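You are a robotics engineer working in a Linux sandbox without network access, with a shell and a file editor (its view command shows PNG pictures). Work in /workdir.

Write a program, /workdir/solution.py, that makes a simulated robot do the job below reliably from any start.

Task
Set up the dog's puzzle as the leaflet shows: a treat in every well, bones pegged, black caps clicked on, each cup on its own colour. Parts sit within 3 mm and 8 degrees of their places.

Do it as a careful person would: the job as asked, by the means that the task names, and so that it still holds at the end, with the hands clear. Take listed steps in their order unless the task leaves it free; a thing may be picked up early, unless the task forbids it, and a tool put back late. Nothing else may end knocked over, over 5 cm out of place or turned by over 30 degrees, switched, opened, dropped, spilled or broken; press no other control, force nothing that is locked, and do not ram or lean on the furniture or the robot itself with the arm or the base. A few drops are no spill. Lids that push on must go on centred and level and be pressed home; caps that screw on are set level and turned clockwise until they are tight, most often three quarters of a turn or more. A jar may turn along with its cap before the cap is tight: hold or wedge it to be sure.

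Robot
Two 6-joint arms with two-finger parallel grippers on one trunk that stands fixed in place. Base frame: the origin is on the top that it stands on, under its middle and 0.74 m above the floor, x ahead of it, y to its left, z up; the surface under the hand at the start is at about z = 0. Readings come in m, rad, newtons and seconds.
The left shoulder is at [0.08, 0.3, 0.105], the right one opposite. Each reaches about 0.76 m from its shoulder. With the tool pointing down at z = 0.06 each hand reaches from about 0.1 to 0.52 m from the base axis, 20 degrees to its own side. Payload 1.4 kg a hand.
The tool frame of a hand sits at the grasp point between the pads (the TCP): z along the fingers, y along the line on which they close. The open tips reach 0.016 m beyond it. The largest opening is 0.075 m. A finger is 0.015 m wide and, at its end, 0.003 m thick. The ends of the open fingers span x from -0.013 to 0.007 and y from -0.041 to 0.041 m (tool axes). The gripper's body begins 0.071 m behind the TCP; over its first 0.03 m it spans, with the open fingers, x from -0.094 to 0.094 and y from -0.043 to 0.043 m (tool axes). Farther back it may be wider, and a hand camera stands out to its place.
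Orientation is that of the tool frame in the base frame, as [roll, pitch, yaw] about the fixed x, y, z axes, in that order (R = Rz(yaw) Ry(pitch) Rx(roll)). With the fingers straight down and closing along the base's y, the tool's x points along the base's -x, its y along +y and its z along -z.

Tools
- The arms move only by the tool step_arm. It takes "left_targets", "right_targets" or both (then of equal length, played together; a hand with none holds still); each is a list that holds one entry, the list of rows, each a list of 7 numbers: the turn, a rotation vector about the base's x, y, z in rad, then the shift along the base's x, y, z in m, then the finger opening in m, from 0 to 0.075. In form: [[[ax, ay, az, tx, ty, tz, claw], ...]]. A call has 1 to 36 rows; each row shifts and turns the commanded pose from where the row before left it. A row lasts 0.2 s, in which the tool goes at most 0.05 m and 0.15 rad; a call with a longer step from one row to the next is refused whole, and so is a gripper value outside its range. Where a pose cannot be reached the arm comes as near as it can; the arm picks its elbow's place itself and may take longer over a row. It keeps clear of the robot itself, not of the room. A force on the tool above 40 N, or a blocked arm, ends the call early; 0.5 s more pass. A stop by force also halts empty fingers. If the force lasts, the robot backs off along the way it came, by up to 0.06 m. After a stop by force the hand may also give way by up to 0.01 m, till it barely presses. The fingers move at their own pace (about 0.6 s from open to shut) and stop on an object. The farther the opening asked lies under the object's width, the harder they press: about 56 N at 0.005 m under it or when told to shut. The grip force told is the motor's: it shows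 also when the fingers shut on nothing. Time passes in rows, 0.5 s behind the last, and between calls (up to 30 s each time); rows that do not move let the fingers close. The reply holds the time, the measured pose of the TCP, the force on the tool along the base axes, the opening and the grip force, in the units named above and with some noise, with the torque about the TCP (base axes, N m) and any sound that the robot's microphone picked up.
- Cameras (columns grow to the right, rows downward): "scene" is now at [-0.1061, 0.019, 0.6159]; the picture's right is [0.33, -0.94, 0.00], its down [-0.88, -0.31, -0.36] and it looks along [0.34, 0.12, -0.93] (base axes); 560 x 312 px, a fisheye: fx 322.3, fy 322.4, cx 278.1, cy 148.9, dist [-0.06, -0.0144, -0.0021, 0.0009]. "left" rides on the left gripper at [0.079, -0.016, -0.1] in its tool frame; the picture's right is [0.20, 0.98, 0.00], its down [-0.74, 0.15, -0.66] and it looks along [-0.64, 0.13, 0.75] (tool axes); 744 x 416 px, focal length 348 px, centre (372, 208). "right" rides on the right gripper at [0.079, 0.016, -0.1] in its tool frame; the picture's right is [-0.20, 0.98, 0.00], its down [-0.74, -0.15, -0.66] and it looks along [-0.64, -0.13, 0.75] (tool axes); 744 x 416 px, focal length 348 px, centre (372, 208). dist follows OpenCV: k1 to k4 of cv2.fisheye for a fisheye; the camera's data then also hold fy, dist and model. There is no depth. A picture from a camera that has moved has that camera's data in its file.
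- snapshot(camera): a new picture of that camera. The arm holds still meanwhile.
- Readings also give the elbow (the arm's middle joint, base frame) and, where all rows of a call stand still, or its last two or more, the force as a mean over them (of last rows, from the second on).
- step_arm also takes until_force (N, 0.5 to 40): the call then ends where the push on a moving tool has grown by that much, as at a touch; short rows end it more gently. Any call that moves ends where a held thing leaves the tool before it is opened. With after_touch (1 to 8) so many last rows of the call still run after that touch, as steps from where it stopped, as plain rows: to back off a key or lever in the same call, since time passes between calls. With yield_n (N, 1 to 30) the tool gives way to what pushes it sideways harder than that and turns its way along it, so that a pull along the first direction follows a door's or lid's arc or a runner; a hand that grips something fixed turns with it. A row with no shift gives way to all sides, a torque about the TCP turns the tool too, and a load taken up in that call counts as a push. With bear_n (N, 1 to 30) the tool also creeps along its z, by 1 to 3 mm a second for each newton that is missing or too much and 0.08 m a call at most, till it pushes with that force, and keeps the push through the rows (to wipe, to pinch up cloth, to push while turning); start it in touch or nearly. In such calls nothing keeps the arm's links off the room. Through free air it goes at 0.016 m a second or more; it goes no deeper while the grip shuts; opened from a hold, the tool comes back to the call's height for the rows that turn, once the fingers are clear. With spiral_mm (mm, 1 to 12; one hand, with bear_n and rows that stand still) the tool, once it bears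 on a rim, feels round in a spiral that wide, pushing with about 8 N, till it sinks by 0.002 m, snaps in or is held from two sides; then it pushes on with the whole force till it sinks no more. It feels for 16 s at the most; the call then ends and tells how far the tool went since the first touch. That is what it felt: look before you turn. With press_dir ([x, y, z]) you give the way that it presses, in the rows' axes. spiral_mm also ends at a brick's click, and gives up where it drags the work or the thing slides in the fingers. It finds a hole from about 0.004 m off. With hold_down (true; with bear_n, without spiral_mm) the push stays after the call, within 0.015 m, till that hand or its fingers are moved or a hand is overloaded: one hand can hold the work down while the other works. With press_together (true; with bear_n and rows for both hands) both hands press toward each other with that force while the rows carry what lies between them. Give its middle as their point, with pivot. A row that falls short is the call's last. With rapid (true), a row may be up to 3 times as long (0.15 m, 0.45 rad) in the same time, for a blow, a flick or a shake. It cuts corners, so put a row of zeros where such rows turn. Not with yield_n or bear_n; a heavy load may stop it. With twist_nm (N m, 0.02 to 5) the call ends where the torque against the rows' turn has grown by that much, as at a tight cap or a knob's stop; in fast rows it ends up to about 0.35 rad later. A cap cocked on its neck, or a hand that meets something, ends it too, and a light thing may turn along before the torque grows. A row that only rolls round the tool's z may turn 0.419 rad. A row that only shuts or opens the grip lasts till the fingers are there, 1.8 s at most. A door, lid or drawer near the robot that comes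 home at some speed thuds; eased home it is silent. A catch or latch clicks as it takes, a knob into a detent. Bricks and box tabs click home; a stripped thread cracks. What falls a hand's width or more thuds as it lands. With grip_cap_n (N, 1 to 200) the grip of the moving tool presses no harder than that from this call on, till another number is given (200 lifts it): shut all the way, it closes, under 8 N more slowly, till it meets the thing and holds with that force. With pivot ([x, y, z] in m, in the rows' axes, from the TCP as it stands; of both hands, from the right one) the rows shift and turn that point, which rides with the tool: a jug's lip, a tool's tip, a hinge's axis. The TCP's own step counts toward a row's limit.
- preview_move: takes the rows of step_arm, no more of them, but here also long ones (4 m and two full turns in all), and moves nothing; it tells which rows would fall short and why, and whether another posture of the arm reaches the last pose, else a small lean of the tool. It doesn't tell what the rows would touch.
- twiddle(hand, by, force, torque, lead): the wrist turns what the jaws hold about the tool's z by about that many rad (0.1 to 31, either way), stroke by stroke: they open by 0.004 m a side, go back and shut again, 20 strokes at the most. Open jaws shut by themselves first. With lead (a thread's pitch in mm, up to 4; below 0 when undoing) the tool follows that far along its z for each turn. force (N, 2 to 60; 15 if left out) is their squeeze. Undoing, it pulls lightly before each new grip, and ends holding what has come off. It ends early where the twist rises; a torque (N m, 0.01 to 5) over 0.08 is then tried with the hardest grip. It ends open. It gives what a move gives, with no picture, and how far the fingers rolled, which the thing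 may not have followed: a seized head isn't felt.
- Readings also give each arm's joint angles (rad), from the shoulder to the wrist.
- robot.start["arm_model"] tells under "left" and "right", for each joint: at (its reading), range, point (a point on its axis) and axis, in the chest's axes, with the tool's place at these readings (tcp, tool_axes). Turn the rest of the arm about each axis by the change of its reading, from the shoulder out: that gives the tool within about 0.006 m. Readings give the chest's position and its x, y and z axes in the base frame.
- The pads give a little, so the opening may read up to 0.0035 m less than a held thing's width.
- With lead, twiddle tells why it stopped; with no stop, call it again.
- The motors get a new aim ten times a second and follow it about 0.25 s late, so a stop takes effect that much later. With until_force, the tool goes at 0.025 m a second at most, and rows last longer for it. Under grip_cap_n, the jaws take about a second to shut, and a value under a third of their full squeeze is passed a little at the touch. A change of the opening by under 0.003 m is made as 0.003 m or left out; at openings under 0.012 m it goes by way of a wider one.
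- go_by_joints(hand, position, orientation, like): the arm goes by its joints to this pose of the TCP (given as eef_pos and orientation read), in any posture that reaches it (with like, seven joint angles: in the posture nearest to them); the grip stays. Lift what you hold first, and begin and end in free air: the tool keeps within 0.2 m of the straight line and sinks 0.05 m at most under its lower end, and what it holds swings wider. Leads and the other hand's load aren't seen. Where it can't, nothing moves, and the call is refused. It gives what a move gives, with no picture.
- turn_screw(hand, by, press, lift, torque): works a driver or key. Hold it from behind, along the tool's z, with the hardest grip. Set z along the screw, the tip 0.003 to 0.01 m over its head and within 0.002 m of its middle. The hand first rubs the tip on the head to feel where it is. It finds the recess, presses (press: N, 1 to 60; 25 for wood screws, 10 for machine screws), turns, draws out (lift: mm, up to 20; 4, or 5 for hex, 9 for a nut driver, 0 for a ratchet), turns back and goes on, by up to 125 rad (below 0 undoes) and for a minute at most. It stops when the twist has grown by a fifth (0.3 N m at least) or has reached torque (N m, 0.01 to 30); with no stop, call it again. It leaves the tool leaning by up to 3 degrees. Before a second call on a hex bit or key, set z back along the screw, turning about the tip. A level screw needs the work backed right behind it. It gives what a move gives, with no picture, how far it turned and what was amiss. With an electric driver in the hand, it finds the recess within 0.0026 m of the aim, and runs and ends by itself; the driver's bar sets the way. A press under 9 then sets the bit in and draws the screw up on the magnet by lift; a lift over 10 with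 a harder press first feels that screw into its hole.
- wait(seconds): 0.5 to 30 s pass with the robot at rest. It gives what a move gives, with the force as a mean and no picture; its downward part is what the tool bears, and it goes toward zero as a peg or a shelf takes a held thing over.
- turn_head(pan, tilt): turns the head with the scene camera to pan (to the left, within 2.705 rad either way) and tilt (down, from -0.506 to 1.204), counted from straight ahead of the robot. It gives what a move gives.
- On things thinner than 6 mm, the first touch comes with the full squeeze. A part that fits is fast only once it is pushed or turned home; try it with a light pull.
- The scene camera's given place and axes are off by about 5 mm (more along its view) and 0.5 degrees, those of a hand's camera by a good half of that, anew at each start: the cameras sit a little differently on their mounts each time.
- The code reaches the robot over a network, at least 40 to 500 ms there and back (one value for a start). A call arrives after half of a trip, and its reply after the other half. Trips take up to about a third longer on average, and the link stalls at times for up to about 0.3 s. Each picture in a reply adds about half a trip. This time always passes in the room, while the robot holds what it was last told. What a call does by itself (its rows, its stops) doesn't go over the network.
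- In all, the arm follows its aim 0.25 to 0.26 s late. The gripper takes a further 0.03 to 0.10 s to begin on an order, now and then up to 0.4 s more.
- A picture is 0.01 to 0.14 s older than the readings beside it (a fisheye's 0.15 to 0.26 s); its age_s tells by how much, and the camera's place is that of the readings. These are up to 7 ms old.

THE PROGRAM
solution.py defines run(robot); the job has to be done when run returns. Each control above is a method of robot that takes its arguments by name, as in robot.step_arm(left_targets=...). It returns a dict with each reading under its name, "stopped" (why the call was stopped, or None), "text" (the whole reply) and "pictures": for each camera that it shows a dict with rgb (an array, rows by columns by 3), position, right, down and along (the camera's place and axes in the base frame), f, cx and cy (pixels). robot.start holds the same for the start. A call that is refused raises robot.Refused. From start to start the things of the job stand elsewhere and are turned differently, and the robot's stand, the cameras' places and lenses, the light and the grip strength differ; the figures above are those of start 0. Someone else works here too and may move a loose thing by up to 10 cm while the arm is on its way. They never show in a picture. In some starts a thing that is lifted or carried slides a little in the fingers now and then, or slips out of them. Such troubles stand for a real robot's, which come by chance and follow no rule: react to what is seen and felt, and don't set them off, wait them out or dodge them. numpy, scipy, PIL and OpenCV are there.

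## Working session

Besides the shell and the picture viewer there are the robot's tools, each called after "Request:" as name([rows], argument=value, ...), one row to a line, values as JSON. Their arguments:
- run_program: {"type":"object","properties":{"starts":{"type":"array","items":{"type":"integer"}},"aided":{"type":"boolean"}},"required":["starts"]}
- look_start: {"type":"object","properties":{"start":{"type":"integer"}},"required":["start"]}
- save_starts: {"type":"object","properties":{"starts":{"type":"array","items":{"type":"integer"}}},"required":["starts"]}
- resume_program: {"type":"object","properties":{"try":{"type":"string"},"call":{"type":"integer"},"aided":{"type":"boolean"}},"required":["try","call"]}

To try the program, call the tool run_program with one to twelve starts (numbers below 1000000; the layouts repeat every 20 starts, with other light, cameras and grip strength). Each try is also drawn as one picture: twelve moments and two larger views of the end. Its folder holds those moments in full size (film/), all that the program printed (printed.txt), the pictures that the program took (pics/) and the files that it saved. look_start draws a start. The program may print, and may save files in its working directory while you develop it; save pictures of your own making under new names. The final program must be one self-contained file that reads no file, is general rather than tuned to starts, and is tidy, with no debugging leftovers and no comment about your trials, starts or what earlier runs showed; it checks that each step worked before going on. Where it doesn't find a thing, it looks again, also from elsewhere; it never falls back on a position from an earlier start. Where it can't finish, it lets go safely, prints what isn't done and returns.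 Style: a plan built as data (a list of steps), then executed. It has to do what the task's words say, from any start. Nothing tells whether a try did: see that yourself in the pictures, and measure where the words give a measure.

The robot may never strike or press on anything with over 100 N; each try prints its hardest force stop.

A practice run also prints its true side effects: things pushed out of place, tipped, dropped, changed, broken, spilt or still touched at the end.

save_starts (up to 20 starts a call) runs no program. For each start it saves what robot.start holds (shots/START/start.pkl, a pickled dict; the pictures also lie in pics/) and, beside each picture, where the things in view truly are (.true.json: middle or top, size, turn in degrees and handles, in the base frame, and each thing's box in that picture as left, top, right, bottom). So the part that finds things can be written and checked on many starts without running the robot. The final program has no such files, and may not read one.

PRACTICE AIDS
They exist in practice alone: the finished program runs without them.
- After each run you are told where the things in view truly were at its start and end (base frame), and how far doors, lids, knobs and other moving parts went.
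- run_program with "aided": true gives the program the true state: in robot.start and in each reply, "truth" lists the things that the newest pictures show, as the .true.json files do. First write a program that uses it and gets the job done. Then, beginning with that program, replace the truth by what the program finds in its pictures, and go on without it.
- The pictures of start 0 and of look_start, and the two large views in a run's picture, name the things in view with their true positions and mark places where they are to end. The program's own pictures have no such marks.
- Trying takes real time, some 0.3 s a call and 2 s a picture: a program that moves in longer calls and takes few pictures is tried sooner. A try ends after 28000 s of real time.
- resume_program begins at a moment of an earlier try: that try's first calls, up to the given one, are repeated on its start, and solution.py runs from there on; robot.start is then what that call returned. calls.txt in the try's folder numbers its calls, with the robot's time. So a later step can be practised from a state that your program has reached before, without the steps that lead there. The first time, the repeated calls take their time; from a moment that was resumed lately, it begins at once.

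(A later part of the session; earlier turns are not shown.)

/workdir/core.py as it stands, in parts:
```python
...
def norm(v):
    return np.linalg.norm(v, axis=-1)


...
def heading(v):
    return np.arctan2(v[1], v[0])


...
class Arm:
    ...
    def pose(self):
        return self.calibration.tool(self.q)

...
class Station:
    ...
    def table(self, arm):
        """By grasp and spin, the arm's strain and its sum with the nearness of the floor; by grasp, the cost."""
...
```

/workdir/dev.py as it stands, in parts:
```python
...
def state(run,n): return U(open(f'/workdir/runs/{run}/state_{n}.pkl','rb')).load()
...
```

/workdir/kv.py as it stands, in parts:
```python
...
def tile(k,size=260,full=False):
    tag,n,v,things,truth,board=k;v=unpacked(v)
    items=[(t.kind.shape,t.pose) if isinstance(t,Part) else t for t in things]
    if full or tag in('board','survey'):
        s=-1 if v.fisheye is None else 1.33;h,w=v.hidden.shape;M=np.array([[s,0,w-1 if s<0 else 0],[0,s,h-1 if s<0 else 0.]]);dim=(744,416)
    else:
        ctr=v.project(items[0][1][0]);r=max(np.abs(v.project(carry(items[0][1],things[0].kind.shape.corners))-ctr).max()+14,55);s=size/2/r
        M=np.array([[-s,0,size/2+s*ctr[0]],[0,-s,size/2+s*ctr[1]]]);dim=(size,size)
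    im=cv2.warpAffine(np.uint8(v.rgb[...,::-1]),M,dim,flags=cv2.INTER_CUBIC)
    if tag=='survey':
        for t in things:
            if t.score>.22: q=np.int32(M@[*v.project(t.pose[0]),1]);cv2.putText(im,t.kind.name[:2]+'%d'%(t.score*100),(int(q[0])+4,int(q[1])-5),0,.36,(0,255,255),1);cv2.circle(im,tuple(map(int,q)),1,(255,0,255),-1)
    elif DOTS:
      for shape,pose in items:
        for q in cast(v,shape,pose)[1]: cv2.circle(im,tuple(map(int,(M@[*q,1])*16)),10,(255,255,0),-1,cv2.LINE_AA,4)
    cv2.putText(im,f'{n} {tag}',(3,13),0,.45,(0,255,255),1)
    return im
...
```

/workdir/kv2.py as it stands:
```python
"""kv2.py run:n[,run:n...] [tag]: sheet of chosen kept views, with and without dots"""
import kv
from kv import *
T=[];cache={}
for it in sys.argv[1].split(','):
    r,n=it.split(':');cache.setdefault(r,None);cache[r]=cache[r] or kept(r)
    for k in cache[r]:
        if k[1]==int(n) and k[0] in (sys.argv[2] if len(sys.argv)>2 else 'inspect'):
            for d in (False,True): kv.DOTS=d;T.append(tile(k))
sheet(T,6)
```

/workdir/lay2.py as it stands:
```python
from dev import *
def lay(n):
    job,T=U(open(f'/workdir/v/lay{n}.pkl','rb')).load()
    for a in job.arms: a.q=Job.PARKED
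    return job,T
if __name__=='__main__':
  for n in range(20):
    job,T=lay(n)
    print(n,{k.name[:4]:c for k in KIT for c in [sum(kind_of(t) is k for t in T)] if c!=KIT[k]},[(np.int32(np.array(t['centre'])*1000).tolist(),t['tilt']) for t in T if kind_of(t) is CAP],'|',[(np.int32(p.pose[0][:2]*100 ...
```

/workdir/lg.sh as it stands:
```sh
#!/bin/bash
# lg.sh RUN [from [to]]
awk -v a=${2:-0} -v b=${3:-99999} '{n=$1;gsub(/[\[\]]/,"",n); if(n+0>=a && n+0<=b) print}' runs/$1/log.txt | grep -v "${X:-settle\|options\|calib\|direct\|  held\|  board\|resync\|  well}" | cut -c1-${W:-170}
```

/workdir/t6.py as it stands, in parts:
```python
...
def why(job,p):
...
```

View /workdir/v/b.png

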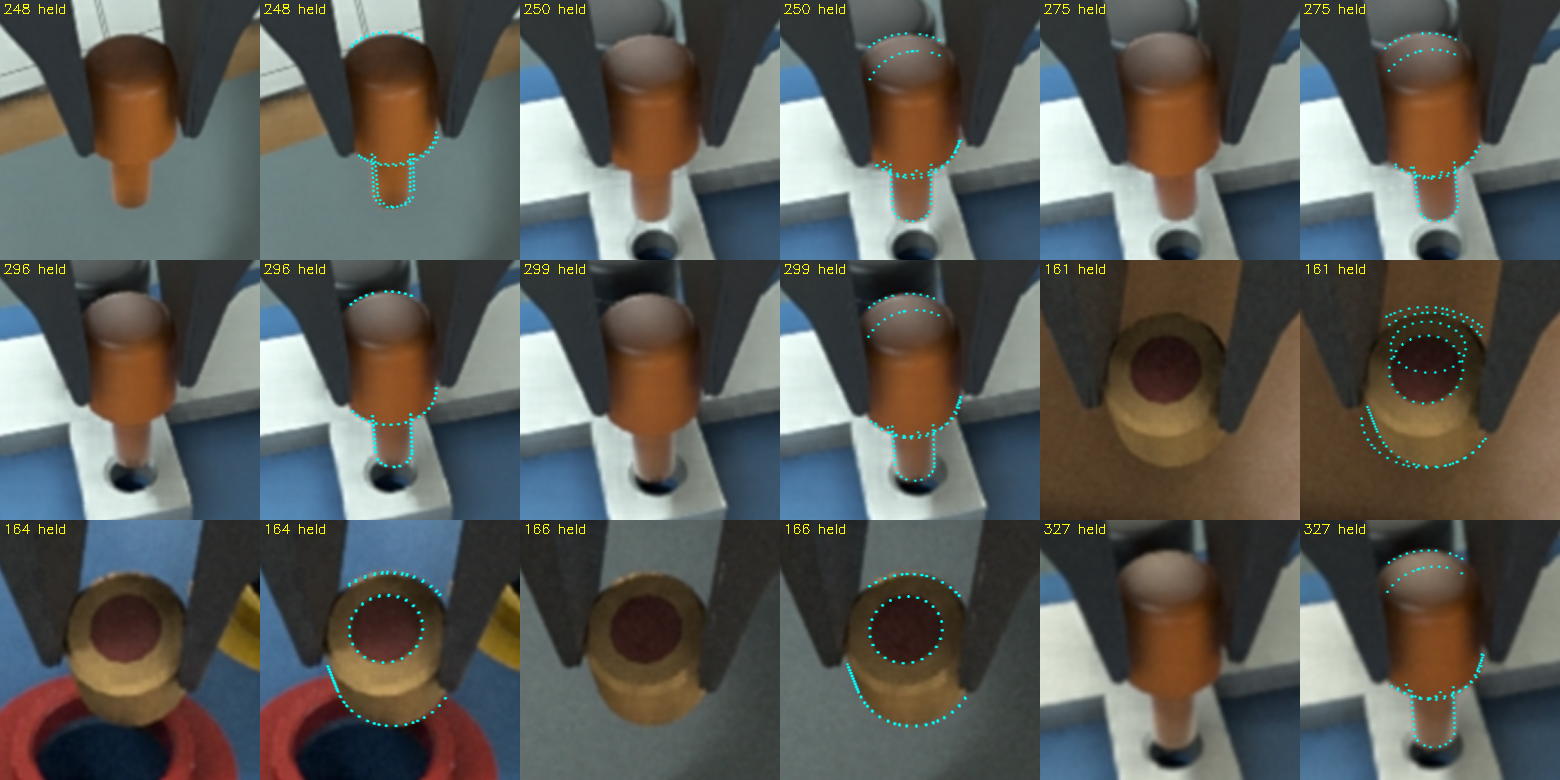

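```bash
cd /workdir; for s in 5 6 9 14 15 18; do echo "=== $s"; grep "!!" runs/020_start$s/log.txt | cut -c1-150; done; ./lg.sh 020_start3 330 462 | grep -v "short\|then" | head -120
```

```text
=== 5
[158] !! treat 6: the treat is not on its seat
[169] !! treat 7: the treat is not where it was seen
[174] !! treat 7: no arm can move the treat
[195] !! treat 7: no arm can move the treat
[202] !! treat 7: no arm can move the treat
[208] !! treat 7: no arm can move the treat
[215] !! treat 7: no arm can move the treat
[223] !! treat 7: no arm can move the treat
[230] !! treat 7: no arm can move the treat
[230] !! Not done: treat 7, treat 8, bone 1, bone 2, cap 1, cap 2, peg 1, peg 2, purple cup, yellow cup, red cup, green cup
=== 6
[233] !! treat 6: the treat is not on its seat
[430] !! bone 2: no bone is to be seen
[517] !! bone 2: no bone is to be seen
[602] !! bone 2: no bone is to be seen
[686] !! bone 2: no bone is to be seen
[769] !! bone 2: no bone is to be seen
[854] !! bone 2: no bone is to be seen
[943] !! bone 2: no bone is to be seen
[1031] !! bone 2: no bone is to be seen
[1031] !! Not done: bone 2, cap 1, cap 2, peg 1, peg 2, purple cup, yellow cup, red cup, green cup
=== 9
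[135] !! treat 6: the treat is not where it was seen
[187] !! treat 8: the board is not where it was seen
[422] !! yellow cup: the yellow cup is not on its seat
[431] !! yellow cup: the yellow cup is not where it was seen
[442] !! yellow cup: the yellow cup is not where it was seen
[450] !! yellow cup: the yellow cup is not where it was seen
=== 14
[119] !! treat 6: no arm can move the treat
[137] !! treat 6: the board is not where it was seen
[171] !! treat 7: the treat is not where it was seen
[177] !! treat 7: no arm can move the treat
[183] !! treat 7: no arm can move the treat
[189] !! treat 7: no arm can move the treat
[195] !! treat 7: no arm can move the treat
[201] !! treat 7: no arm can move the treat
[207] !! treat 7: no arm can move the treat
[207] !! Not done: treat 7, treat 8, bone 1, bone 2, cap 1, cap 2, peg 1, peg 2, purple cup, yellow cup, red cup, green cup
=== 15
[185] !! treat 8: the treat is not where it was seen
[201] !! treat 8: the treat is not where it was seen
[215] !! treat 8: the treat is not where it was seen
[326] !! bone 2: the bone is not on its seat
[338] !! cap 1: the cap is not where it was seen
[345] !! cap 1: the cap is not where it was seen
[379] !! cap 2: the cap is not where it was seen
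[394] !! cap 2: the cap is not where it was seen
[425] !! cap 2: the cap is not where it was seen
[425] !! Not done: cap 2, peg 1, peg 2, purple cup, yellow cup, red cup, green cup
=== 18
[179] !! treat 8: no arm can move the treat
[184] !! treat 8: no arm can move the treat
[190] !! treat 8: no arm can move the treat
[196] !! treat 8: no arm can move the treat
[201] !! treat 8: no arm can move the treat
[206] !! treat 8: no arm can move the treat
[211] !! treat 8: no arm can move the treat
[216] !! treat 8: no arm can move the treat
[221] !! treat 8: no arm can move the treat
[221] !! Not done: treat 8, bone 1, bone 2, cap 1, cap 2, peg 1, peg 2, purple cup, yellow cup, red cup, green cup
[330]   grip gap 16.5 in hand [-1.3 -1.  20.1] 22.2
[332]     truth-found [4.8 0.1 0.2] tilt 1
[334]     truth-found [ 1.   1.2 -0.8] tilt 1
[334]   seated bone 2 0.71 367 [-0.6  0.7  1.6] [ 0.1 -0.2 -0.2]
[334]     truth-found [ 2.2  1.3 -1.7] tilt 0 yaw 0.3
[334]   miss 3.3
[339]     truth-found [ 1.1  0.8 -0.2] tilt 3
[339]   seated bone 2 0.68 332 [-0.6  0.6  1.6] [ 0.1 -0.3 -0.1]
[339]     truth-found [ 2.7  0.7 -1.5] tilt 0 yaw 0.2
[339]   miss 10.0
[339] !! peg 2: a pose is out of the right arm's reach
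[341]     truth-found [3.3 0.5 1.6] tilt 1
[351] == peg 2 cpu 62
[354]   seated peg 2 0.00 63 [-20.3 -11.3   0. ] [0. 0. 0.]
[354]     truth-found [ 21.4 149.5  -0.4] tilt 0
[354]   way -0.03 after 66 [('r', 17, [324, -98])]
[356]     truth-found [4.5 0.4 0.1] tilt 92
[356]   seen peg 0.52 [ 244.5 -284.4   17.9] tilt 71 moved [ -1.  -14.  -10.1]
[356]   way inf after 4 []
[356]   way 5.47 after 4 [('r', 24, [299, -320]), ('r', 20, [324, -98])]
[358]     truth-found [ 4.  -0.   0.3] tilt 92
[358]   seen peg 0.62 [ 245.  -284.    17.7] tilt 71 moved [ 0.5  0.4 -0.2]
[358]   way inf after 5 []
[358]   way 5.02 after 4 [('r', 24, [299, -320]), ('r', 20, [324, -98])]
[358]   take right grasp 24 cost 0.15 q [ 0.3 -0.1  2.1  1.1  1.6 -0.5]
[364]   grip gap 16.5 in hand [ 8.4  0.3 14.9] 22.2
[366]     truth-found [ 3.1 -0.2  3.8] tilt 92
[368]     truth-found [7.  2.3 7.1] tilt 93
[372]   way 0.93 after 1 [('r', 20, [324, -98])]
[374]     truth-found [ 6.8  0.4 -1.1] tilt 92
[374]   seen peg 0.56 [ 299.2 -321.4   19.1] tilt 73 moved [-0.8 -1.4  0.5]
[374]   way 0.69 after 1 [('r', 20, [324, -98])]
[374]   take right grasp 20 cost 0.69 q [-0.7  0.4  1.9  1.3  1.1  0.8]
[377]   grip gap 16.0 in hand [ 3.4 -0.2 21.7] 21.8
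[379]     truth-found [ 6.8 -0.7 -2.6] tilt 92
[382]     truth-found [5.4 1.5 0.5] tilt 18
[382]   seated bone 2 0.64 452 [-1.2  0.6  1.5] [-0.3 -0.3 -0.5]
[382]     truth-found [ 3.3  1.2 -0.6] tilt 0 yaw 0.7
[382]   miss 2.1
[384]     truth-found [5.1 1.5 0.3] tilt 17
[384]   seated bone 2 0.66 421 [-1.1  0.7  1.4] [-0.3 -0.3 -0.5]
[384]     truth-found [ 3.   1.2 -0.6] tilt 0 yaw 0.8
[384]   miss 0.5
[385]    bear 4.0 {} [-1.5 -2.1  8.6] []
[386]    bear 7.0 {} [-1.8 -1.1  8.3] []
[390]     truth-found [ 5.2  1.6 -0. ] tilt 20
[390]   seated bone 2 0.65 459 [-1.9 -0.2  1.4] [-0.3 -0.3 -2.2]
[390]     truth-found [ 2.9  1.1 -0.7] tilt 0 yaw 0.6
[390]   miss 3.6
[394]     truth-found [5.7 1.9 0.7] tilt 18
[394]   seated bone 2 0.62 423 [-2.  -0.1  1.4] [-0.3 -0.2 -2.4]
[394]     truth-found [ 2.9  1.1 -0.7] tilt 0 yaw 0.8
[394]   miss 0.4
[395]    bear 4.0 {} [-2.8 -1.6  8.1] []
[396]    bear 3.0 {} [-0.6  2.4  4.7] []
[397]    bear 7.0 {} [-2.3  0.5  9.2] []
[401]     truth-found [ 5.4  2.2 -0.2] tilt 21
[401]   seated bone 2 0.66 459 [-1.9 -0.5  1.4] [-0.3 -0.3  1. ]
[401]     truth-found [ 2.4  2.6 -0.5] tilt 0 yaw 0.5
[401]   miss 4.5
[406]     truth-found [5.7 2.6 0.4] tilt 19
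[406]   seated bone 2 0.65 428 [-2.1 -0.4  1.3] [-0.3 -0.3  0.9]
[406]     truth-found [ 2.5  2.5 -0.3] tilt 0 yaw 0.6
[406]   miss 0.8
[407]    bear 4.0 {} [-3.2 -1.   7.3] []
[408]    bear 7.0 {} [-2.6 -0.8  8.7] []
[412]     truth-found [ 5.7  2.5 -0. ] tilt 21
[412]   seated bone 2 0.65 450 [-1.8 -0.4  1.3] [-0.2 -0.3 -0.4]
[412]     truth-found [ 2.5  2.1 -0.3] tilt 0 yaw 0.9
[412]   miss 3.9
[417]     truth-found [5.9 2.4 0.6] tilt 20
[417]   seated bone 2 0.63 425 [-1.8 -0.4  1.2] [-0.3 -0.3 -0.4]
[417]     truth-found [ 2.5  2.3 -0.2] tilt 0 yaw 0.9
[417]   miss 1.0
[420]     truth-found [ 5.6  2.1 -0.1] tilt 20
[420]   seated bone 2 0.63 422 [-1.6 -0.4  1.1] [-0.3 -0.3 -0.4]
[420]     truth-found [ 2.3  2.2 -0.2] tilt 0 yaw 1.0
[420]   miss 0.2
[421]    bear 4.0 {} [-1.9 -1.   7.1] []
[422]    bear 7.0 {} [-2.5 -1.1  8.7] []
[425] !! peg 2: the peg doesn't go in
[427]     truth-found [9.9 2.2 0.7] tilt 24
[436] == peg 2 cpu 75
[439]   seated peg 2 0.00 65 [-19.8 -11.4  -0. ] [0. 0. 0.]
[439]     truth-found [ 20.9 149.6  -0.3] tilt 0
[439]   way -0.03 after 66 [('r', 17, [324, -98])]
[441]     truth-found [ 5.6  2.5 -0.1] tilt 180
[441]   seen peg 0.75 [ 414.4 -230.5   28.1] tilt 179 moved [ 9.1 -7.5  0.1]
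[441]   way inf after 0 []
[441]   way inf after 0 []
[441]   way inf after 0 []
[441]   way inf after 0 []
[441]   way inf after 0 []
[441]   way inf after 0 []
[441]   way inf after 0 []
[441]   way inf after 0 []
[441] !! peg 2: no arm can move the peg
[444] == peg 2 cpu 83
[447]   seated peg 2 0.00 65 [-19.7 -11.6   0. ] [0. 0. 0.]
[447]     truth-found [ 21.1 149.5  -0.4] tilt 0
[447]   way -0.03 after 66 [('r', 17, [324, -98])]
[449]     truth-found [132.9  25.5   0. ] tilt 180
[449]   seen peg 0.03 [ 287.1 -253.5   28. ] tilt 0 moved [-12.9 -13.5   0. ]
[449] !! peg 2: the peg is not where it was seen
[452] == peg 2 cpu 89
[455]   seated peg 2 0.00 65 [-19.6 -11.8  -0. ] [0. 0. 0.]
[455]     truth-found [ 22.  148.9  -0.3] tilt 0
[455]   way -0.02 after 67 [('r', 17, [324, -98])]
[457]     truth-found [14.9  6.7  9.6] tilt 180
[457]   seen peg 0.29 [ 405.1 -234.7   18.4] tilt 71 moved [25.1  5.3 -9.6]
[459]     truth-found [4.1 1.8 9.7] tilt 180
[459]   seen peg 0.59 [ 415.9 -229.8   18.3] tilt 71 moved [35.9 10.2 -9.7]
[459]   way 1.78 after 2 [('r', 13, [324, -98])]
[461]     truth-found [6.2 3.  1.5] tilt 180
[461]   seen peg 0.66 [ 413.8 -231.    26.5] tilt 178 moved [-2.1 -1.2  8.2]
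[461]   way inf after 0 []
[461]   way inf after 0 []
[461]   way inf after 0 []
[461]   way inf after 0 []
[461] !! peg 2: no arm can move the peg
```

```bash
cd /workdir; ./lg.sh 020_start5 140 202 | uniq | grep -v "short\|then" | head -90; cat t6.py; cat t5.py
```

```text
[144]   grip gap 19.9 in hand [ 0.4 -0.3 15.7] 8.5
[146]     truth-found [ 2.7 -7.5  2.2] tilt 31
[149]     truth-found [ 1.3 -1.4  1.2] tilt 2
[149]   miss 3.2
[157]     truth-found [ 3.3 -2.1  0.1] tilt 0
[158] !! treat 6: the treat is not on its seat
[162] == treat 6 cpu 35
[165]     truth-found [ 1.5 -3.5  0.6] tilt 0
[165] == treat 7 cpu 36
[165]   way 1.02 after 8 [('r', 21, [252, 8])]
[169]     truth-found [-33.4 328.7  16. ] tilt 0
[169]   seen treat 0.01 [ 390.4 -461.7   11. ] tilt 89 moved [-8.3 27.1  2. ]
[169] !! treat 7: the treat is not where it was seen
[172] == treat 7 cpu 41
[172]   way 0.31 after 2 [('l', 19, [252, 8])]
[174]     truth-found [ 5.3 -6.4  1.7] tilt 90
[174]   seen treat 0.85 [515.7 217.4   9.3] tilt 89 moved [13.7  6.7 -8.7]
[174]   way inf after 3 []
[174]   way inf after 15 []
[174]   way inf after 3 []
[174]   way inf after 15 []
[174]   way inf after 3 []
[174]   way inf after 15 []
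[174]   way inf after 3 []
[174]   way inf after 15 []
[174]   way inf after 3 []
[174]   way inf after 15 []
[174] !! treat 7: no arm can move the treat
[177] == treat 7 cpu 51
[177]   way inf after 3 []
[177]   way inf after 15 []
[179]     truth-found [ 5.5 -6.   1.2] tilt 90
[179]   seen treat 0.85 [515.5 217.    9.8] tilt 89 moved [-0.2 -0.3  0.6]
[179]   way inf after 3 []
[179]   way inf after 15 []
[179]   way inf after 3 []
[179]   way inf after 15 []
[179]   way inf after 3 []
[179]   way inf after 15 []
[179]   way inf after 3 []
[179]   way 6.31 after 21 [('l', 29, [279, 199]), ('r', 22, [252, 8])]
[179]   way 0.45 after 1 [('l', 27, [259, 199])]
[181]     truth-found [ 3.2 -3.6  1. ] tilt 0
[181]   seen green cup 0.50 [372.8 192.6  29. ] tilt 1 moved [-3.1 -0.5 -0.7]
[181]   way -0.34 after 1 [('l', 18, [259, 199])]
[181]   take left grasp 18 cost -0.34 q [0.3 0.3 1.6 1.2 1.6 0.7]
[185]   grip gap 33.9 in hand [-0.2  0.9 21.6] 13.4
[187]     truth-found [ 2.3 -4.5  1.4] tilt 0
[189]     truth-found [ 2.2 -4.2  0.2] tilt 1
[193]   way inf after 3 []
[193]   way 6.87 after 32 [('l', 29, [359, 179]), ('l', 12, [252, 8])]
[195]     truth-found [ 4.4 -5.6  2.7] tilt 90
[195]   seen treat 0.86 [516.6 216.6   8.3] tilt 89 moved [ 1.1 -0.4 -1.6]
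[195]   way inf after 3 []
[195]   way inf after 15 []
[195]   way inf after 3 []
[195]   way inf after 15 []
[195]   way inf after 3 []
[195]   way inf after 15 []
[195]   way inf after 3 []
[195]   way inf after 15 []
[195] !! treat 7: no arm can move the treat
[198] == treat 7 cpu 70
[198]   way inf after 3 []
[198]   way inf after 15 []
[200]     truth-found [ 5.4 -5.3  0.9] tilt 90
[200]   seen treat 0.86 [515.6 216.3  10.1] tilt 89 moved [-0.9 -0.3  1.9]
[200]   way inf after 3 []
[200]   way 6.91 after 33 [('l', 29, [359, 179]), ('l', 12, [252, 8])]
[202]     truth-found [ 4.7 -3.6  3.3] tilt 90
[202]   seen treat 0.84 [516.3 214.6   7.7] tilt 90 moved [ 0.7 -1.7 -2.4]
[202]   way inf after 3 []
[202]   way inf after 15 []
[202]   way inf after 3 []
[202]   way inf after 15 []
[202]   way inf after 3 []
[202]   way inf after 15 []
[202]   way inf after 3 []
[202]   way inf after 15 []
[202] !! treat 7: no arm can move the treat
from t5 import *
def why(job,p):
    room=job.room(p)
    for s in job.stations(p,room):
      for a in job.arms:
        st,b,c=s.table(a)
        for g in np.argsort(c)[:5]:
            if c[g]==np.inf: break
            sp=b[g].argmin();tool=chain(s.pose,(s.grasps.points[g,sp],s.grasps.axes[g,sp]));gap=s.grasps.widths[g]+FINGER_PLAY;P=hand_points(gap);f=P[:,2]>-.03;o=''
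            for pose in (tool,backed_off(tool,.02),backed_off(tool,.04),shifted(tool,Z*.04)):
                q=a.joints(pose)
                if q is None: o+=' X';continue
                W=carry(pose,P);R={'col':Room(room.columns,[],[]),**{'box%d'%i:Room(np.zeros((0,5)),[x],[]) for i,x in enumerate(room.boxes)},'trunk':TRUNK}
                D={k:r.distances(W,floor=-1) for k,r in R.items()};D['floor']=W[:,2]
                for m,n in ((f,'f'),(~f,'b')):
                    k=min(D,key=lambda k:D[k][m].min())
                    if D[k][m].min()<.006: o+=' %s:%s %.1f'%(n,k,D[k][m].min()*1000)
                it=room_to_itself(a.hand,q,gap)
                o+=' self %.0f'%(it*1000)*int(it<.015)+' |'
            print('   ',a.hand,g,'%.1f'%c[g],'lean %d'%np.degrees(angle_between(-tool[1][:,2],Z)),'camside %d'%np.sign(-tool[1][2,0]),o)
if __name__=='__main__':
  for it in sys.argv[1:]:
    n,x,y=map(int,it.split(','));job,T=lay(n);job.loose=true_parts(job,T)
    for a in job.arms: a.refused=[]
    p=min(job.loose,key=lambda p:norm(p.pose[0][:2]*1000-[x,y]));job.loose=[o for o in job.loose if o.kind is not TREAT]
    print(n,p.kind.name,p.pose[0]*1000,[(np.int32(b[0][0]*1000),np.int32(b[1]*1000)) for b in job.table.boxes[1:]]);why(job,p)
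"""planner on the 20 layouts with true poses"""
from lay2 import *
core.log=lambda *a:LOG.append(' '.join(map(str,a)))
def true_parts(job,T):
    out=[];off=np.median([np.array(t['centre'])-p.pose[0] for t in T for p in job.loose if p.kind is kind_of(t) and p.kind is not BONE and t['tilt']<3 and norm(p.pose[0]-t['centre'])<.02],0)*[1,1,0]
    for t in T:
        k=kind_of(t)
        if not k: continue
        c=np.array(t['centre'])-off;tilt=np.radians(t['tilt']);mat=job.table.mat
        if k is BONE:
            near=min((p for p in job.loose if p.kind is BONE),key=lambda p:norm(p.pose[0]-c));ax=near.pose[1];c=c+ax[:,0]*.01
        elif tilt<.05: ax=np.eye(3)
        else:
            l=carry(inverse(mat[0]),c);i=np.argmax(np.abs(l[:2])-mat[1][:2]);out_=mat[0][1][:,i]*np.sign(l[i]);ax=about_z(heading(out_))@about_y(tilt)
        out.append(Part(k,(c,ax),1.,.002))
    for k in KIT:
        for p in job.loose:
            if p.kind is k and not within(board_box(job.board),p.pose[0]) and p.pose[0][1]<.3 and sum(o.kind is k for o in out)<KIT[k] and not any(overlap(p,o) for o in out):
                c=p.pose[0].copy();l=carry(inverse(job.table.mat[0]),c);ax=p.pose[1]
                if k is CAP and abs(abs(l[0])-job.table.mat[1][0]-.006)<.012: ax=about_z(np.pi)@about_y(.45);c=carry(job.table.mat[0],[-job.table.mat[1][0]-.01,l[1],.013])
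                else: c=resting(k,c*[1,1,0]+Z*job.table.heights(c,job.board)[0],ax)[0]
                out.append(Part(k,(c,ax),1.,.002))
    return out
if __name__=='__main__':
 for n in map(int,sys.argv[1:] or range(20)):
    job,T=lay(n);job.loose=true_parts(job,T);job.plan=make_plan(['green','red','yellow','purple'])
    job.table.trunk=TRUNK.distances(MAP.reshape(-1,3)+Z*.03,floor=-1).reshape(MAP.shape[:2])<.007
    job.stuck=[];job.in_vain=[]
    for a in job.arms: a.refused=[]
    T0=time.time();line=''
    for s in job.plan:
        p=job.choose_part(s)
        for k in range(6):
            LOG=[];t=time.time();m=job.choose_move(p,s);t=time.time()-t
            if m is None or m.cost>2.2 or not m.goal.step: print('  ',n,s.name,np.int32(p.pose[0]*1000),'tilt %d'%np.degrees(p.tilt),'t%.1f'%t,*LOG,'' if m is None else 'leans %d %d'%tuple(np.degrees(angle_between(-x[1][:,2],Z)) for x in (m.take,m.leave)))
            if m is None: break
            a=m.arm
            for o in job.arms:
                if o is not a: o.q=Job.PARKED
            try:
                a.opening=a.gap=m.width+.012;q=a.joints(backed_off(m.take,RISE));route(a,q,job.room());a.q=a.joints(shifted(m.take,Z*RISE))
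                a.held=Part(p.kind,chain(inverse(m.take),p.pose));job.loose.remove(p);q=a.joints(shifted(m.leave,Z*m.goal.rise));route(a,q,job.room());a.q=q
            except NoWay as e: print('  ',n,s.name,e,a.held is not None)
            a.held=None
            if p in job.loose: job.loose.remove(p)
            if m.goal.step: line+=' %s%d'%(a.hand[0],np.degrees(angle_between(-m.leave[1][:,2],Z)));break
            p=Part(p.kind,m.goal.rest,1.,.002);job.loose.append(p)
        if p in job.loose: job.loose.remove(p)
        s.done=True
    print(n,'%.0fs'%(time.time()-T0),line,flush=True)
```

```bash
cd /workdir; ls runs/020_start5 runs/020_start5/film; ./lg.sh 020_start14 108 183 | uniq | grep -v "short\|then" | head -70;  ./lg.sh 020_start18 150 184 | uniq | grep -v "short\|then" | head -50
```

```text
runs/020_start5:
calls.txt
film
film.png
keep.pkl
log.pkl
log.txt
pics
printed.txt
solution.py
state_100.pkl
state_117.pkl
state_136.pkl
state_162.pkl
state_165.pkl
state_172.pkl
state_177.pkl
state_198.pkl
state_206.pkl
state_211.pkl
state_219.pkl
state_226.pkl
state_27.pkl
state_60.pkl
state_77.pkl

runs/020_start5/film:
00_0s.png
01_28s.png
02_61s.png
03_108s.png
04_158s.png
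05_204s.png
06_292s.png
07_372s.png
08_491s.png
09_596s.png
10_657s.png
11_728s.png
[108]     truth-found [-6.1  6.   1.4] tilt 0
[108]   miss 5.4
[116]     truth-found [-3.9  6.2 -0.1] tilt 0
[117] == treat 6 cpu 21
[117]   way inf after 14 []
[117]   way inf after 0 []
[119]     truth-found [-0.1  4.4  0.1] tilt 90
[119]   seen treat 0.90 [114.1 217.6  10.9] tilt 89 moved [-3.6 -4.4  1.9]
[119]   way inf after 7 []
[119]   way inf after 56 []
[119] !! treat 6: no arm can move the treat
[123] == treat 6 cpu 29
[123]   way 0.03 after 1 [('l', 17, [207, -18])]
[125]     truth-found [5.4 3.1 0.8] tilt 90
[125]   seen treat 0.96 [232.6 427.9  10.2] tilt 89 moved [-2.5 18.6 -7.8]
[125]   way 3.43 after 6 [('l', 22, [207, -18])]
[125]   way 3.43 after 2 [('l', 22, [207, -18])]
[127]     truth-found [6.6 3.8 1.2] tilt 90
[127]   seen treat 0.83 [231.4 427.2   9.8] tilt 92 moved [-1.2 -0.7 -0.5]
[127]   way 3.39 after 6 [('l', 23, [207, -18])]
[127]   way 3.39 after 2 [('l', 23, [207, -18])]
[127]   take left grasp 23 cost 3.39 q [-1.1  0.5  1.7  1.5  1.2  0.5]
[132]   grip gap 19.8 in hand [ 4.   0.6 14. ] 8.4
[134]     truth-found [5.9 3.4 2.5] tilt 90
[137] !! treat 6: the board is not where it was seen
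[139]     truth-found [-6.4  6.4 -0.5] tilt 22
[150] == treat 6 cpu 39
[153]     truth-found [ -4.4 -63.1   0.2] tilt 0
[153]   way -0.24 after 1 [('l', 19, [207, -18])]
[155]     truth-found [-3.8  6.1  0.3] tilt 0
[155]   seen treat 1.14 [ 198.8 -177.1   17.7] tilt 0 moved [-2.1 -0.5 -0.3]
[155]   way -0.24 after 1 [('l', 19, [207, -18])]
[155]   take left grasp 19 cost -0.24 q [1.3 0.6 1.2 0.9 1.5 0. ]
[158]   grip gap 20.3 in hand [-1.1 -0.3 16.8] 7.4
[160]     truth-found [-4.3  7.8  0.5] tilt 0
[162]     truth-found [-4.8  5.5  0.3] tilt 1
[162]   miss 3.6
[168]     truth-found [-3.1  3.6  0.1] tilt 0
[169] == treat 7 cpu 41
[169]   way 0.11 after 1 [('l', 18, [207, 49])]
[171]     truth-found [-151.5   25.1    1.5] tilt 0
[171]   seen treat 0.11 [458.5  25.9  25.5] tilt 43 moved [ 22.8 -10.2   7.5]
[171] !! treat 7: the treat is not where it was seen
[175] == treat 7 cpu 46
[175]   way 0.01 after 1 [('l', 17, [207, 49])]
[177]     truth-found [ 3.4 -1.1  6.5] tilt 0
[177]   seen treat 1.03 [429.6 399.1  11.5] tilt 0 moved [-10.2   1.8  -6.5]
[177]   way inf after 10 []
[177]   way inf after 0 []
[177]   way inf after 10 []
[177]   way inf after 0 []
[177]   way inf after 10 []
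[177]   way inf after 0 []
[177] !! treat 7: no arm can move the treat
[180] == treat 7 cpu 53
[180]   way inf after 14 []
[180]   way inf after 0 []
[183]     truth-found [-0.4  4.6  0.2] tilt 90
[183]   seen treat 0.93 [114.4 217.4  10.8] tilt 89 moved [-3.3 -2.6  1.8]
[183]   way inf after 8 []
[183]   way inf after 56 []
[183] !! treat 7: no arm can move the treat
[150]   grip gap 20.3 in hand [-2.   0.1 14.6] 6.5
[152]     truth-found [  2.4 -11.3   2.2] tilt 180
[154]     truth-found [-2.9 -7.6  1.8] tilt 179
[154]   miss 1.5
[160]     truth-found [-2.5 -6.3  0.3] tilt 180
[161] == treat 7 cpu 35
[161]   way 0.10 after 1 [('l', 18, [256, 113])]
[163]     truth-found [  2.1 -12.6   2.3] tilt 0
[163]   seen treat 1.02 [464.9 374.6  15.7] tilt 0 moved [-9.   1.4 -2.3]
[163]   way -0.22 after 1 [('l', 18, [256, 113])]
[163]   take left grasp 18 cost -0.22 q [-0.1  0.6  1.2  1.3  1.4 -0.9]
[166]   grip gap 20.0 in hand [-0.9  0.6 14.8] 7.2
[168]     truth-found [  0.7 -11.6   4.4] tilt 0
[170]     truth-found [-1.2 -8.6  1.7] tilt 2
[170]   miss 3.3
[176]     truth-found [-2.2 -8.3  0.9] tilt 0
[177] == treat 8 cpu 36
[177]   way 0.16 after 2 [('l', 19, [256, 181])]
[179]     truth-found [  5.6 -12.8   1.5] tilt 90
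[179]   seen treat 0.65 [509.4 322.8   9.5] tilt 91 moved [ 9.4  7.7 -8.5]
[179]   way inf after 2 []
[179]   way inf after 6 []
[179]   way inf after 2 []
[179]   way inf after 6 []
[179]   way inf after 2 []
[179]   way inf after 6 []
[179]   way inf after 2 []
[179]   way inf after 6 []
[179] !! treat 8: no arm can move the treat
[182] == treat 8 cpu 45
[182]   way inf after 2 []
[182]   way inf after 6 []
[184]     truth-found [  7.6 -12.4   1.3] tilt 90
[184]   seen treat 0.76 [507.4 322.4   9.7] tilt 90 moved [-2.  -0.3  0.2]
[184]   way inf after 2 []
[184]   way inf after 6 []
[184]   way inf after 2 []
[184]   way inf after 6 []
[184]   way inf after 2 []
[184]   way inf after 6 []
[184]   way inf after 2 []
[184]   way inf after 6 []
[184] !! treat 8: no arm can move the treat
```

```bash
cd /workdir; cat > t12.py <<'E'
"""why blocked, from a run's state: t12.py run state x y"""
from dev import *
import t6
run_,n=sys.argv[1],int(sys.argv[2]);job=state(run_,n);x,y=map(float,sys.argv[3:5])
p=min(job.loose,key=lambda p:norm(p.pose[0][:2]*1000-[x,y]))
np.set_printoptions(precision=2,suppress=True)
print(p.kind.name,p.pose[0]*1000,'axis',p.pose[1][:,2],p.doubt,'mat',job.table.mat[0][0]*1000,job.table.mat[1]*1000,np.degrees(heading(job.table.mat[0][1][:,0])),[(np.int32(b[0][0]*1000),np.int32(b[1]*1000)) for b in job.table.boxes[1:]])
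print([(o.kind.name,np.int32(o.pose[0]*1000).tolist(),round(o.score,2)) for o in job.loose if norm(o.pose[0]-p.pose[0])<.15])
t6.why(job,p)
E
python3 t12.py 020_start5 198 515 217; python3 t12.py 020_start18 182 509 322; python3 t12.py 020_start14 123 114 217; python3 t12.py 020_start14 180 429 399; python3 kv2.py 020_start5:174,020_start18:179,020_start14:119,020_start14:177; cp v/b.png v/a.png; FULL=1 ND=1 python3 kv.py 020_start5,020_start18 inspect 174 179
```

```text
treat [516.57 216.6    8.27] axis [1.   0.04 0.01] 0.005 mat [338.82 -25.43   0.  ] [164. 392.   9.] -0.5514160836337649 [(array([696, -28, 222], dtype=int32), array([ 80, 212, 300], dtype=int32))]
[('yellow cup', [457, 109, 30], np.float64(0.76)), ('purple cup', [507, 276, 30], np.float64(0.58)), ('treat', [516, 216, 8], 0.45), ('cap', [489, 206, 18], np.float64(0.4)), ('cap', [485, 244, 18], np.float64(0.18)), ('cap', [485, 146, 18], np.float64(0.17))]
    left 27 0.0 lean 10 camside 1  f:floor 2.0 b:box1 -24.6 | f:col 4.0 b:box1 -15.5 | b:box1 -6.4 | b:box1 -9.7 |
    left 28 0.1 lean 20 camside 1  f:floor 1.0 b:box1 -3.4 | f:col 4.0 | | |
    left 29 0.2 lean 30 camside 1  f:floor 0.3 | f:col 4.0 | | |
    left 38 0.3 lean 15 camside -1  f:col -5.2 b:col -9.8 | f:col -0.3 | | |
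    left 39 0.4 lean 15 camside -1  f:col -6.7 b:col -3.6 | f:col 2.2 | | |
    right 29 4.8 lean 52 camside 1  f:floor -11.8 b:col -15.8 | f:box0 0.8 b:col -11.8 | f:col 4.0 b:col -3.6 | f:col 5.6 b:box1 0.4 |
    left 9 0.0 lean 10 camside 1  f:box0 1.8 b:box1 -23.0 | f:col 4.0 b:box1 -13.9 | b:box1 -4.8 | b:box1 -8.2 |
    left 10 0.1 lean 20 camside 1  f:floor 1.0 b:box1 -1.4 | f:col 4.0 | | |
    left 11 0.2 lean 30 camside 1  f:floor 0.2 | f:col 4.0 | | |
    left 36 0.3 lean 15 camside -1  f:col -5.2 b:col -9.8 | f:col -0.3 | | |
    left 37 0.4 lean 15 camside -1  f:col -6.7 b:col -3.6 | f:col 2.2 | | |
    right 11 4.8 lean 52 camside 1  f:floor -11.8 b:col -13.2 | f:box0 0.8 b:col -12.7 | f:col 4.0 b:col -3.7 | f:col 4.0 b:col 0.5 |
treat [509.36 322.77   9.51] axis [ 1.    0.01 -0.02] 0.005 mat [343.56  80.1    0.  ] [162. 392.   9.] -0.2255851880242901 [(array([701,  77, 222], dtype=int32), array([ 80, 211, 300], dtype=int32))]
[('red cup', [455, 434, 30], np.float64(0.79)), ('green cup', [465, 279, 30], np.float64(0.77)), ('treat', [509, 322, 9], 0.45), ('treat', [632, 333, 9], np.float32(0.2))]
    left 27 0.0 lean 8 camside 1  f:box0 -2.7 b:box1 -15.6 | b:box1 -6.8 | b:box1 2.0 | b:box1 -0.8 |
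    left 28 0.1 lean 18 camside 1  f:box0 -1.5 b:col -0.4 | | | |
    left 29 0.2 lean 28 camside 1  f:col -1.8 b:col -5.0 | f:col 1.5 | | |
    left 30 0.4 lean 38 camside 1  f:col -5.4 b:col -10.6 | f:col -3.3 b:col 3.6 | f:col 4.4 | |
    left 9 0.0 lean 8 camside 1  f:box0 -4.4 b:box1 -14.1 | b:box1 -5.2 | b:box1 3.6 | b:box1 0.8 |
    left 10 0.1 lean 18 camside 1  f:box0 -3.8 b:col -0.3 | f:col 5.8 | | |
    left 11 0.2 lean 28 camside 1  f:col -3.8 b:col -5.0 | f:col 1.6 | f:col 5.7 | |
    left 12 0.4 lean 38 camside 1  f:col -7.1 b:col -10.7 | f:col -3.3 b:col 1.3 | f:col 2.8 | |
treat [117.71 219.98   9.  ] axis [0. 0. 1.] 0.008 mat [294.44  14.72   0.  ] [162. 392.   9.] 0.3720453184491145 [(array([652,  16, 222], dtype=int32), array([ 80, 211, 300], dtype=int32))]
[('treat', [117, 219, 9], np.float32(0.63)), ('cap', [152, 124, 18], np.float32(0.19)), ('cap', [126, 198, 18], np.float32(0.19))]
    left 16 0.0 lean 10 camside -1  f:box0 -3.0 b:trunk -18.8 self -34 | f:trunk 2.8 b:trunk -14.7 self -28 | f:trunk 4.7 b:trunk -0.7 self -23 | f:trunk 3.2 b:trunk -2.5 self -25 |
    left 17 0.0 lean 0 camside 1  f:trunk -4.0 b:trunk -26.2 self -42 | f:trunk 0.4 b:trunk -30.0 self -34 | f:trunk 2.5 b:trunk -22.4 self -28 | f:trunk 2.5 b:trunk -22.4 self -28 |
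    left 15 0.1 lean 20 camside -1  f:box0 -3.0 b:trunk 1.2 self -24 | f:trunk 4.6 self -18 | self -11 | f:trunk 2.9 self -16 |
    left 18 0.1 lean 10 camside 1  f:trunk -6.0 b:trunk -24.4 self -35 | f:trunk -1.9 b:trunk -19.7 self -40 | f:trunk 0.6 b:trunk -22.1 self -33 | f:trunk 2.3 b:trunk -21.6 self -33 |
    left 14 0.2 lean 30 camside -1  f:trunk -11.0 b:trunk -8.0 self -25 | f:trunk -8.7 self -23 | f:trunk -3.4 self -18 | f:trunk -2.0 self -13 |
    right 19 0.1 lean 20 camside 1  f:box0 -3.0 b:trunk -17.9 self -27 | f:trunk 0.4 b:trunk -13.7 self -22 | f:trunk 3.4 b:trunk -0.8 self -8 | f:trunk 3.4 b:trunk -5.1 self -12 |
    right 20 0.2 lean 30 camside 1  f:box0 -3.0 b:trunk 1.7 self -10 | f:trunk 1.4 self -4 | f:trunk 3.4 self -1 | f:trunk 3.4 self 0 |
    right 21 0.4 lean 40 camside 1  f:trunk -3.0 b:trunk 3.0 self -7 | f:trunk 1.4 self -4 | f:trunk 3.4 self -1 | f:trunk 3.4 self 1 |
    right 14 0.4 lean 30 camside -1  f:trunk -26.2 b:trunk -22.8 self -25 | f:trunk -14.4 b:trunk -4.9 self -14 | f:trunk -3.4 b:trunk -7.2 self -15 | f:trunk 0.9 b:trunk -7.5 self -16 |
    right 15 0.6 lean 20 camside -1  f:box0 1.1 b:trunk -7.1 self 2 | b:trunk 3.0 self 5 | self 9 | self 4 |
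treat [429.59 399.12  11.46] axis [ 0.02 -0.    1.  ] 0.005 mat [294.44  14.72   0.  ] [162. 392.   9.] 0.3720453184491145 [(array([652,  16, 222], dtype=int32), array([ 80, 211, 300], dtype=int32))]
[('red cup', [327, 305, 29], np.float64(0.78)), ('purple cup', [306, 371, 29], np.float64(0.71)), ('treat', [429, 399, 11], 0.45), ('yellow cup', [379, 481, 20], np.float64(0.4)), ('treat', [331, 421, 18], np.float64(0.3)), ('cap', [421, 375, 18], np.float64(0.21)), ('treat', [377, 417, 18], np.float64(0.18))]
    left 17 0.0 lean 0 camside -1  f:box0 -0.7 | | | |
    left 18 0.0 lean 9 camside 1  f:box0 -0.5 | | | |
    left 19 0.1 lean 19 camside 1  f:box0 -0.5 | | | |
    left 16 0.1 lean 10 camside -1  f:box0 -0.4 | | | |
    left 20 0.2 lean 29 camside 1  f:box0 -0.6 b:col 0.8 | | | |Traceback (most recent call last):
  File "/workdir/kv.py", line 27, in <module>
    sheet([tile(k,full=big) for k in K[:6 if big else 24]],2 if big else 6)
           ~~~~^^^^^^^^^^^^
  File "/workdir/kv.py", line 12, in tile
    im=cv2.warpAffine(np.uint8(v.rgb[...,::-1]),M,dim,flags=cv2.INTER_CUBIC)
cv2.error: OpenCV(4.12.0) /io/opencv/modules/imgproc/src/imgwarp.cpp:2729: error: (-215:Assertion failed) (M0.type() == CV_32F || M0.type() == CV_64F) && M0.rows == 2 && M0.cols == 3 in function 'warpAffine'
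```

View /workdir/v/b.png

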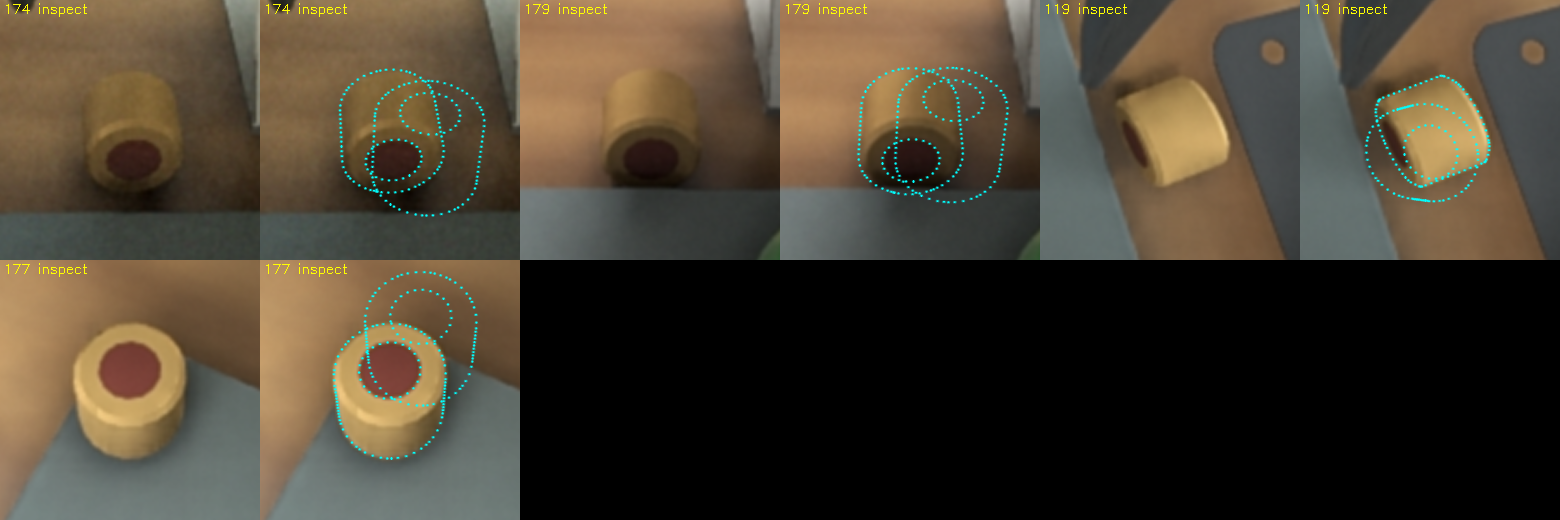

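```bash
cd /workdir; sed -i 's/M=np.array(\[\[s,0,w-1 if s<0 else 0\],\[0,s,h-1 if s<0 else 0.\]\])/M=np.array([[s,0,w-1 if s<0 else 0],[0,s,h-1 if s<0 else 0.]],float)/' kv.py; grep "^\[177\]" runs/020_start14/log.txt | head -4 | cut -c1-400; python3 t5.py 14 5 18; ./lg.sh 020_start6 330 520 | uniq | grep -v "short\|then" | head -70
```

```text
[177]    options 0.97 t0 z15 0.94 t1 z10 0.20 t89 z10 0.33 t89 z19 0.30 t89 z19 0.29 t91 z10 0.36 t90 z20 0.10 t90 z10 0.21 t90 z19 1.03 t0 z11 0.52 t24 z3 1.03 t0 z11 1.03 t0 z11 1.03 t0 z11 1.03 t0 z11 1.03 t0 z11 1.03 t0 z11 1.03 t0 z11
[177]     truth-found [ 3.4 -1.1  6.5] tilt 0
[177]   seen treat 1.03 [429.6 399.1  11.5] tilt 0 moved [-10.2   1.8  -6.5]
[177]   way inf after 10 []
   14 treat 7 [118 218  11] tilt 90 t1.6   way inf after 9 []   way 6.20 after 69 [('l', 6, [419, 279]), ('l', 22, [207, 49])] leans 20 20
   14 treat 8 [242 427  11] tilt 90 t0.1   way 2.75 after 5 [('l', 12, [206, 117])] leans 40 50
14 21s  l10 l10 l0 l0 l10 l0 l60 l50 r20 r0 r10 r10 r20 l10 l10 r10 l0 l10
   5 treat 8 [521 215  11] tilt 90 t1.2   way inf after 3 []   way 5.22 after 14 [('l', 37, [259, 259]), ('l', 22, [252, 76])] leans 0 0
   5 cap 2 [ 162 -256   13] tilt 25 t1.2   way inf after 5 []   way 3.41 after 6 [('r', 11, [239, -240]), ('r', 18, [355, -94])] leans 34 35
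5 22s  r20 l10 l10 l0 l10 l10 l40 l50 r20 r10 r10 r10 r10 l20 l30 l20 l10 l0
   18 treat 7 [519 319  11] tilt 90 t0.0   way 2.56 after 2 [('l', 11, [256, 113])] leans 30 60
   18 treat 8 [271 484  11] tilt 90 t0.0   way 2.46 after 3 [('l', 12, [256, 181])] leans 40 50
18 20s  l10 l10 l0 l0 l0 l10 l60 l50 r30 r10 l0 r10 l20 r10 l10 l0 l10 l10
[331]     truth-found [-4.1 -9.1 -2.3] tilt 0 yaw -0.7
[333]     truth-found [ -1.2 -12.6  -0.2] tilt 1 yaw -0.9
[333]   miss 1.5
[338]     truth-found [ -0.8 -11.9  -0.8] tilt 1 yaw -1.2
[338]   miss 1.7
[341]     truth-found [ -0.2 -12.9  -0.8] tilt 0 yaw -1.0
[341]   miss 0.5
[342]    bear 4.0 {} [ 0.4 -0.5  7.7] []
[347]   seated bone 1 0.43 556 [0.2 0.1 1.3] [-0.2 -0.4  0.2]
[347]     truth-found [ -1.3 -11.2  -0.5] tilt 0 yaw -0.8
[348] == bone 2 cpu 110
[359]   search bone 0.39 0.12 [342.3 -43.7  20.6]
[359]   search bone 0.35 0.12 [ 329.7 -112.1   20.8]
[430] !! bone 2: no bone is to be seen
[433] == bone 2 cpu 169
[444]   search bone 0.39 0.12 [341.6 -42.8  20.2]
[444]   search bone 0.35 0.12 [ 332.3 -123.1   12.5]
[517] !! bone 2: no bone is to be seen
[520] == bone 2 cpu 229
```

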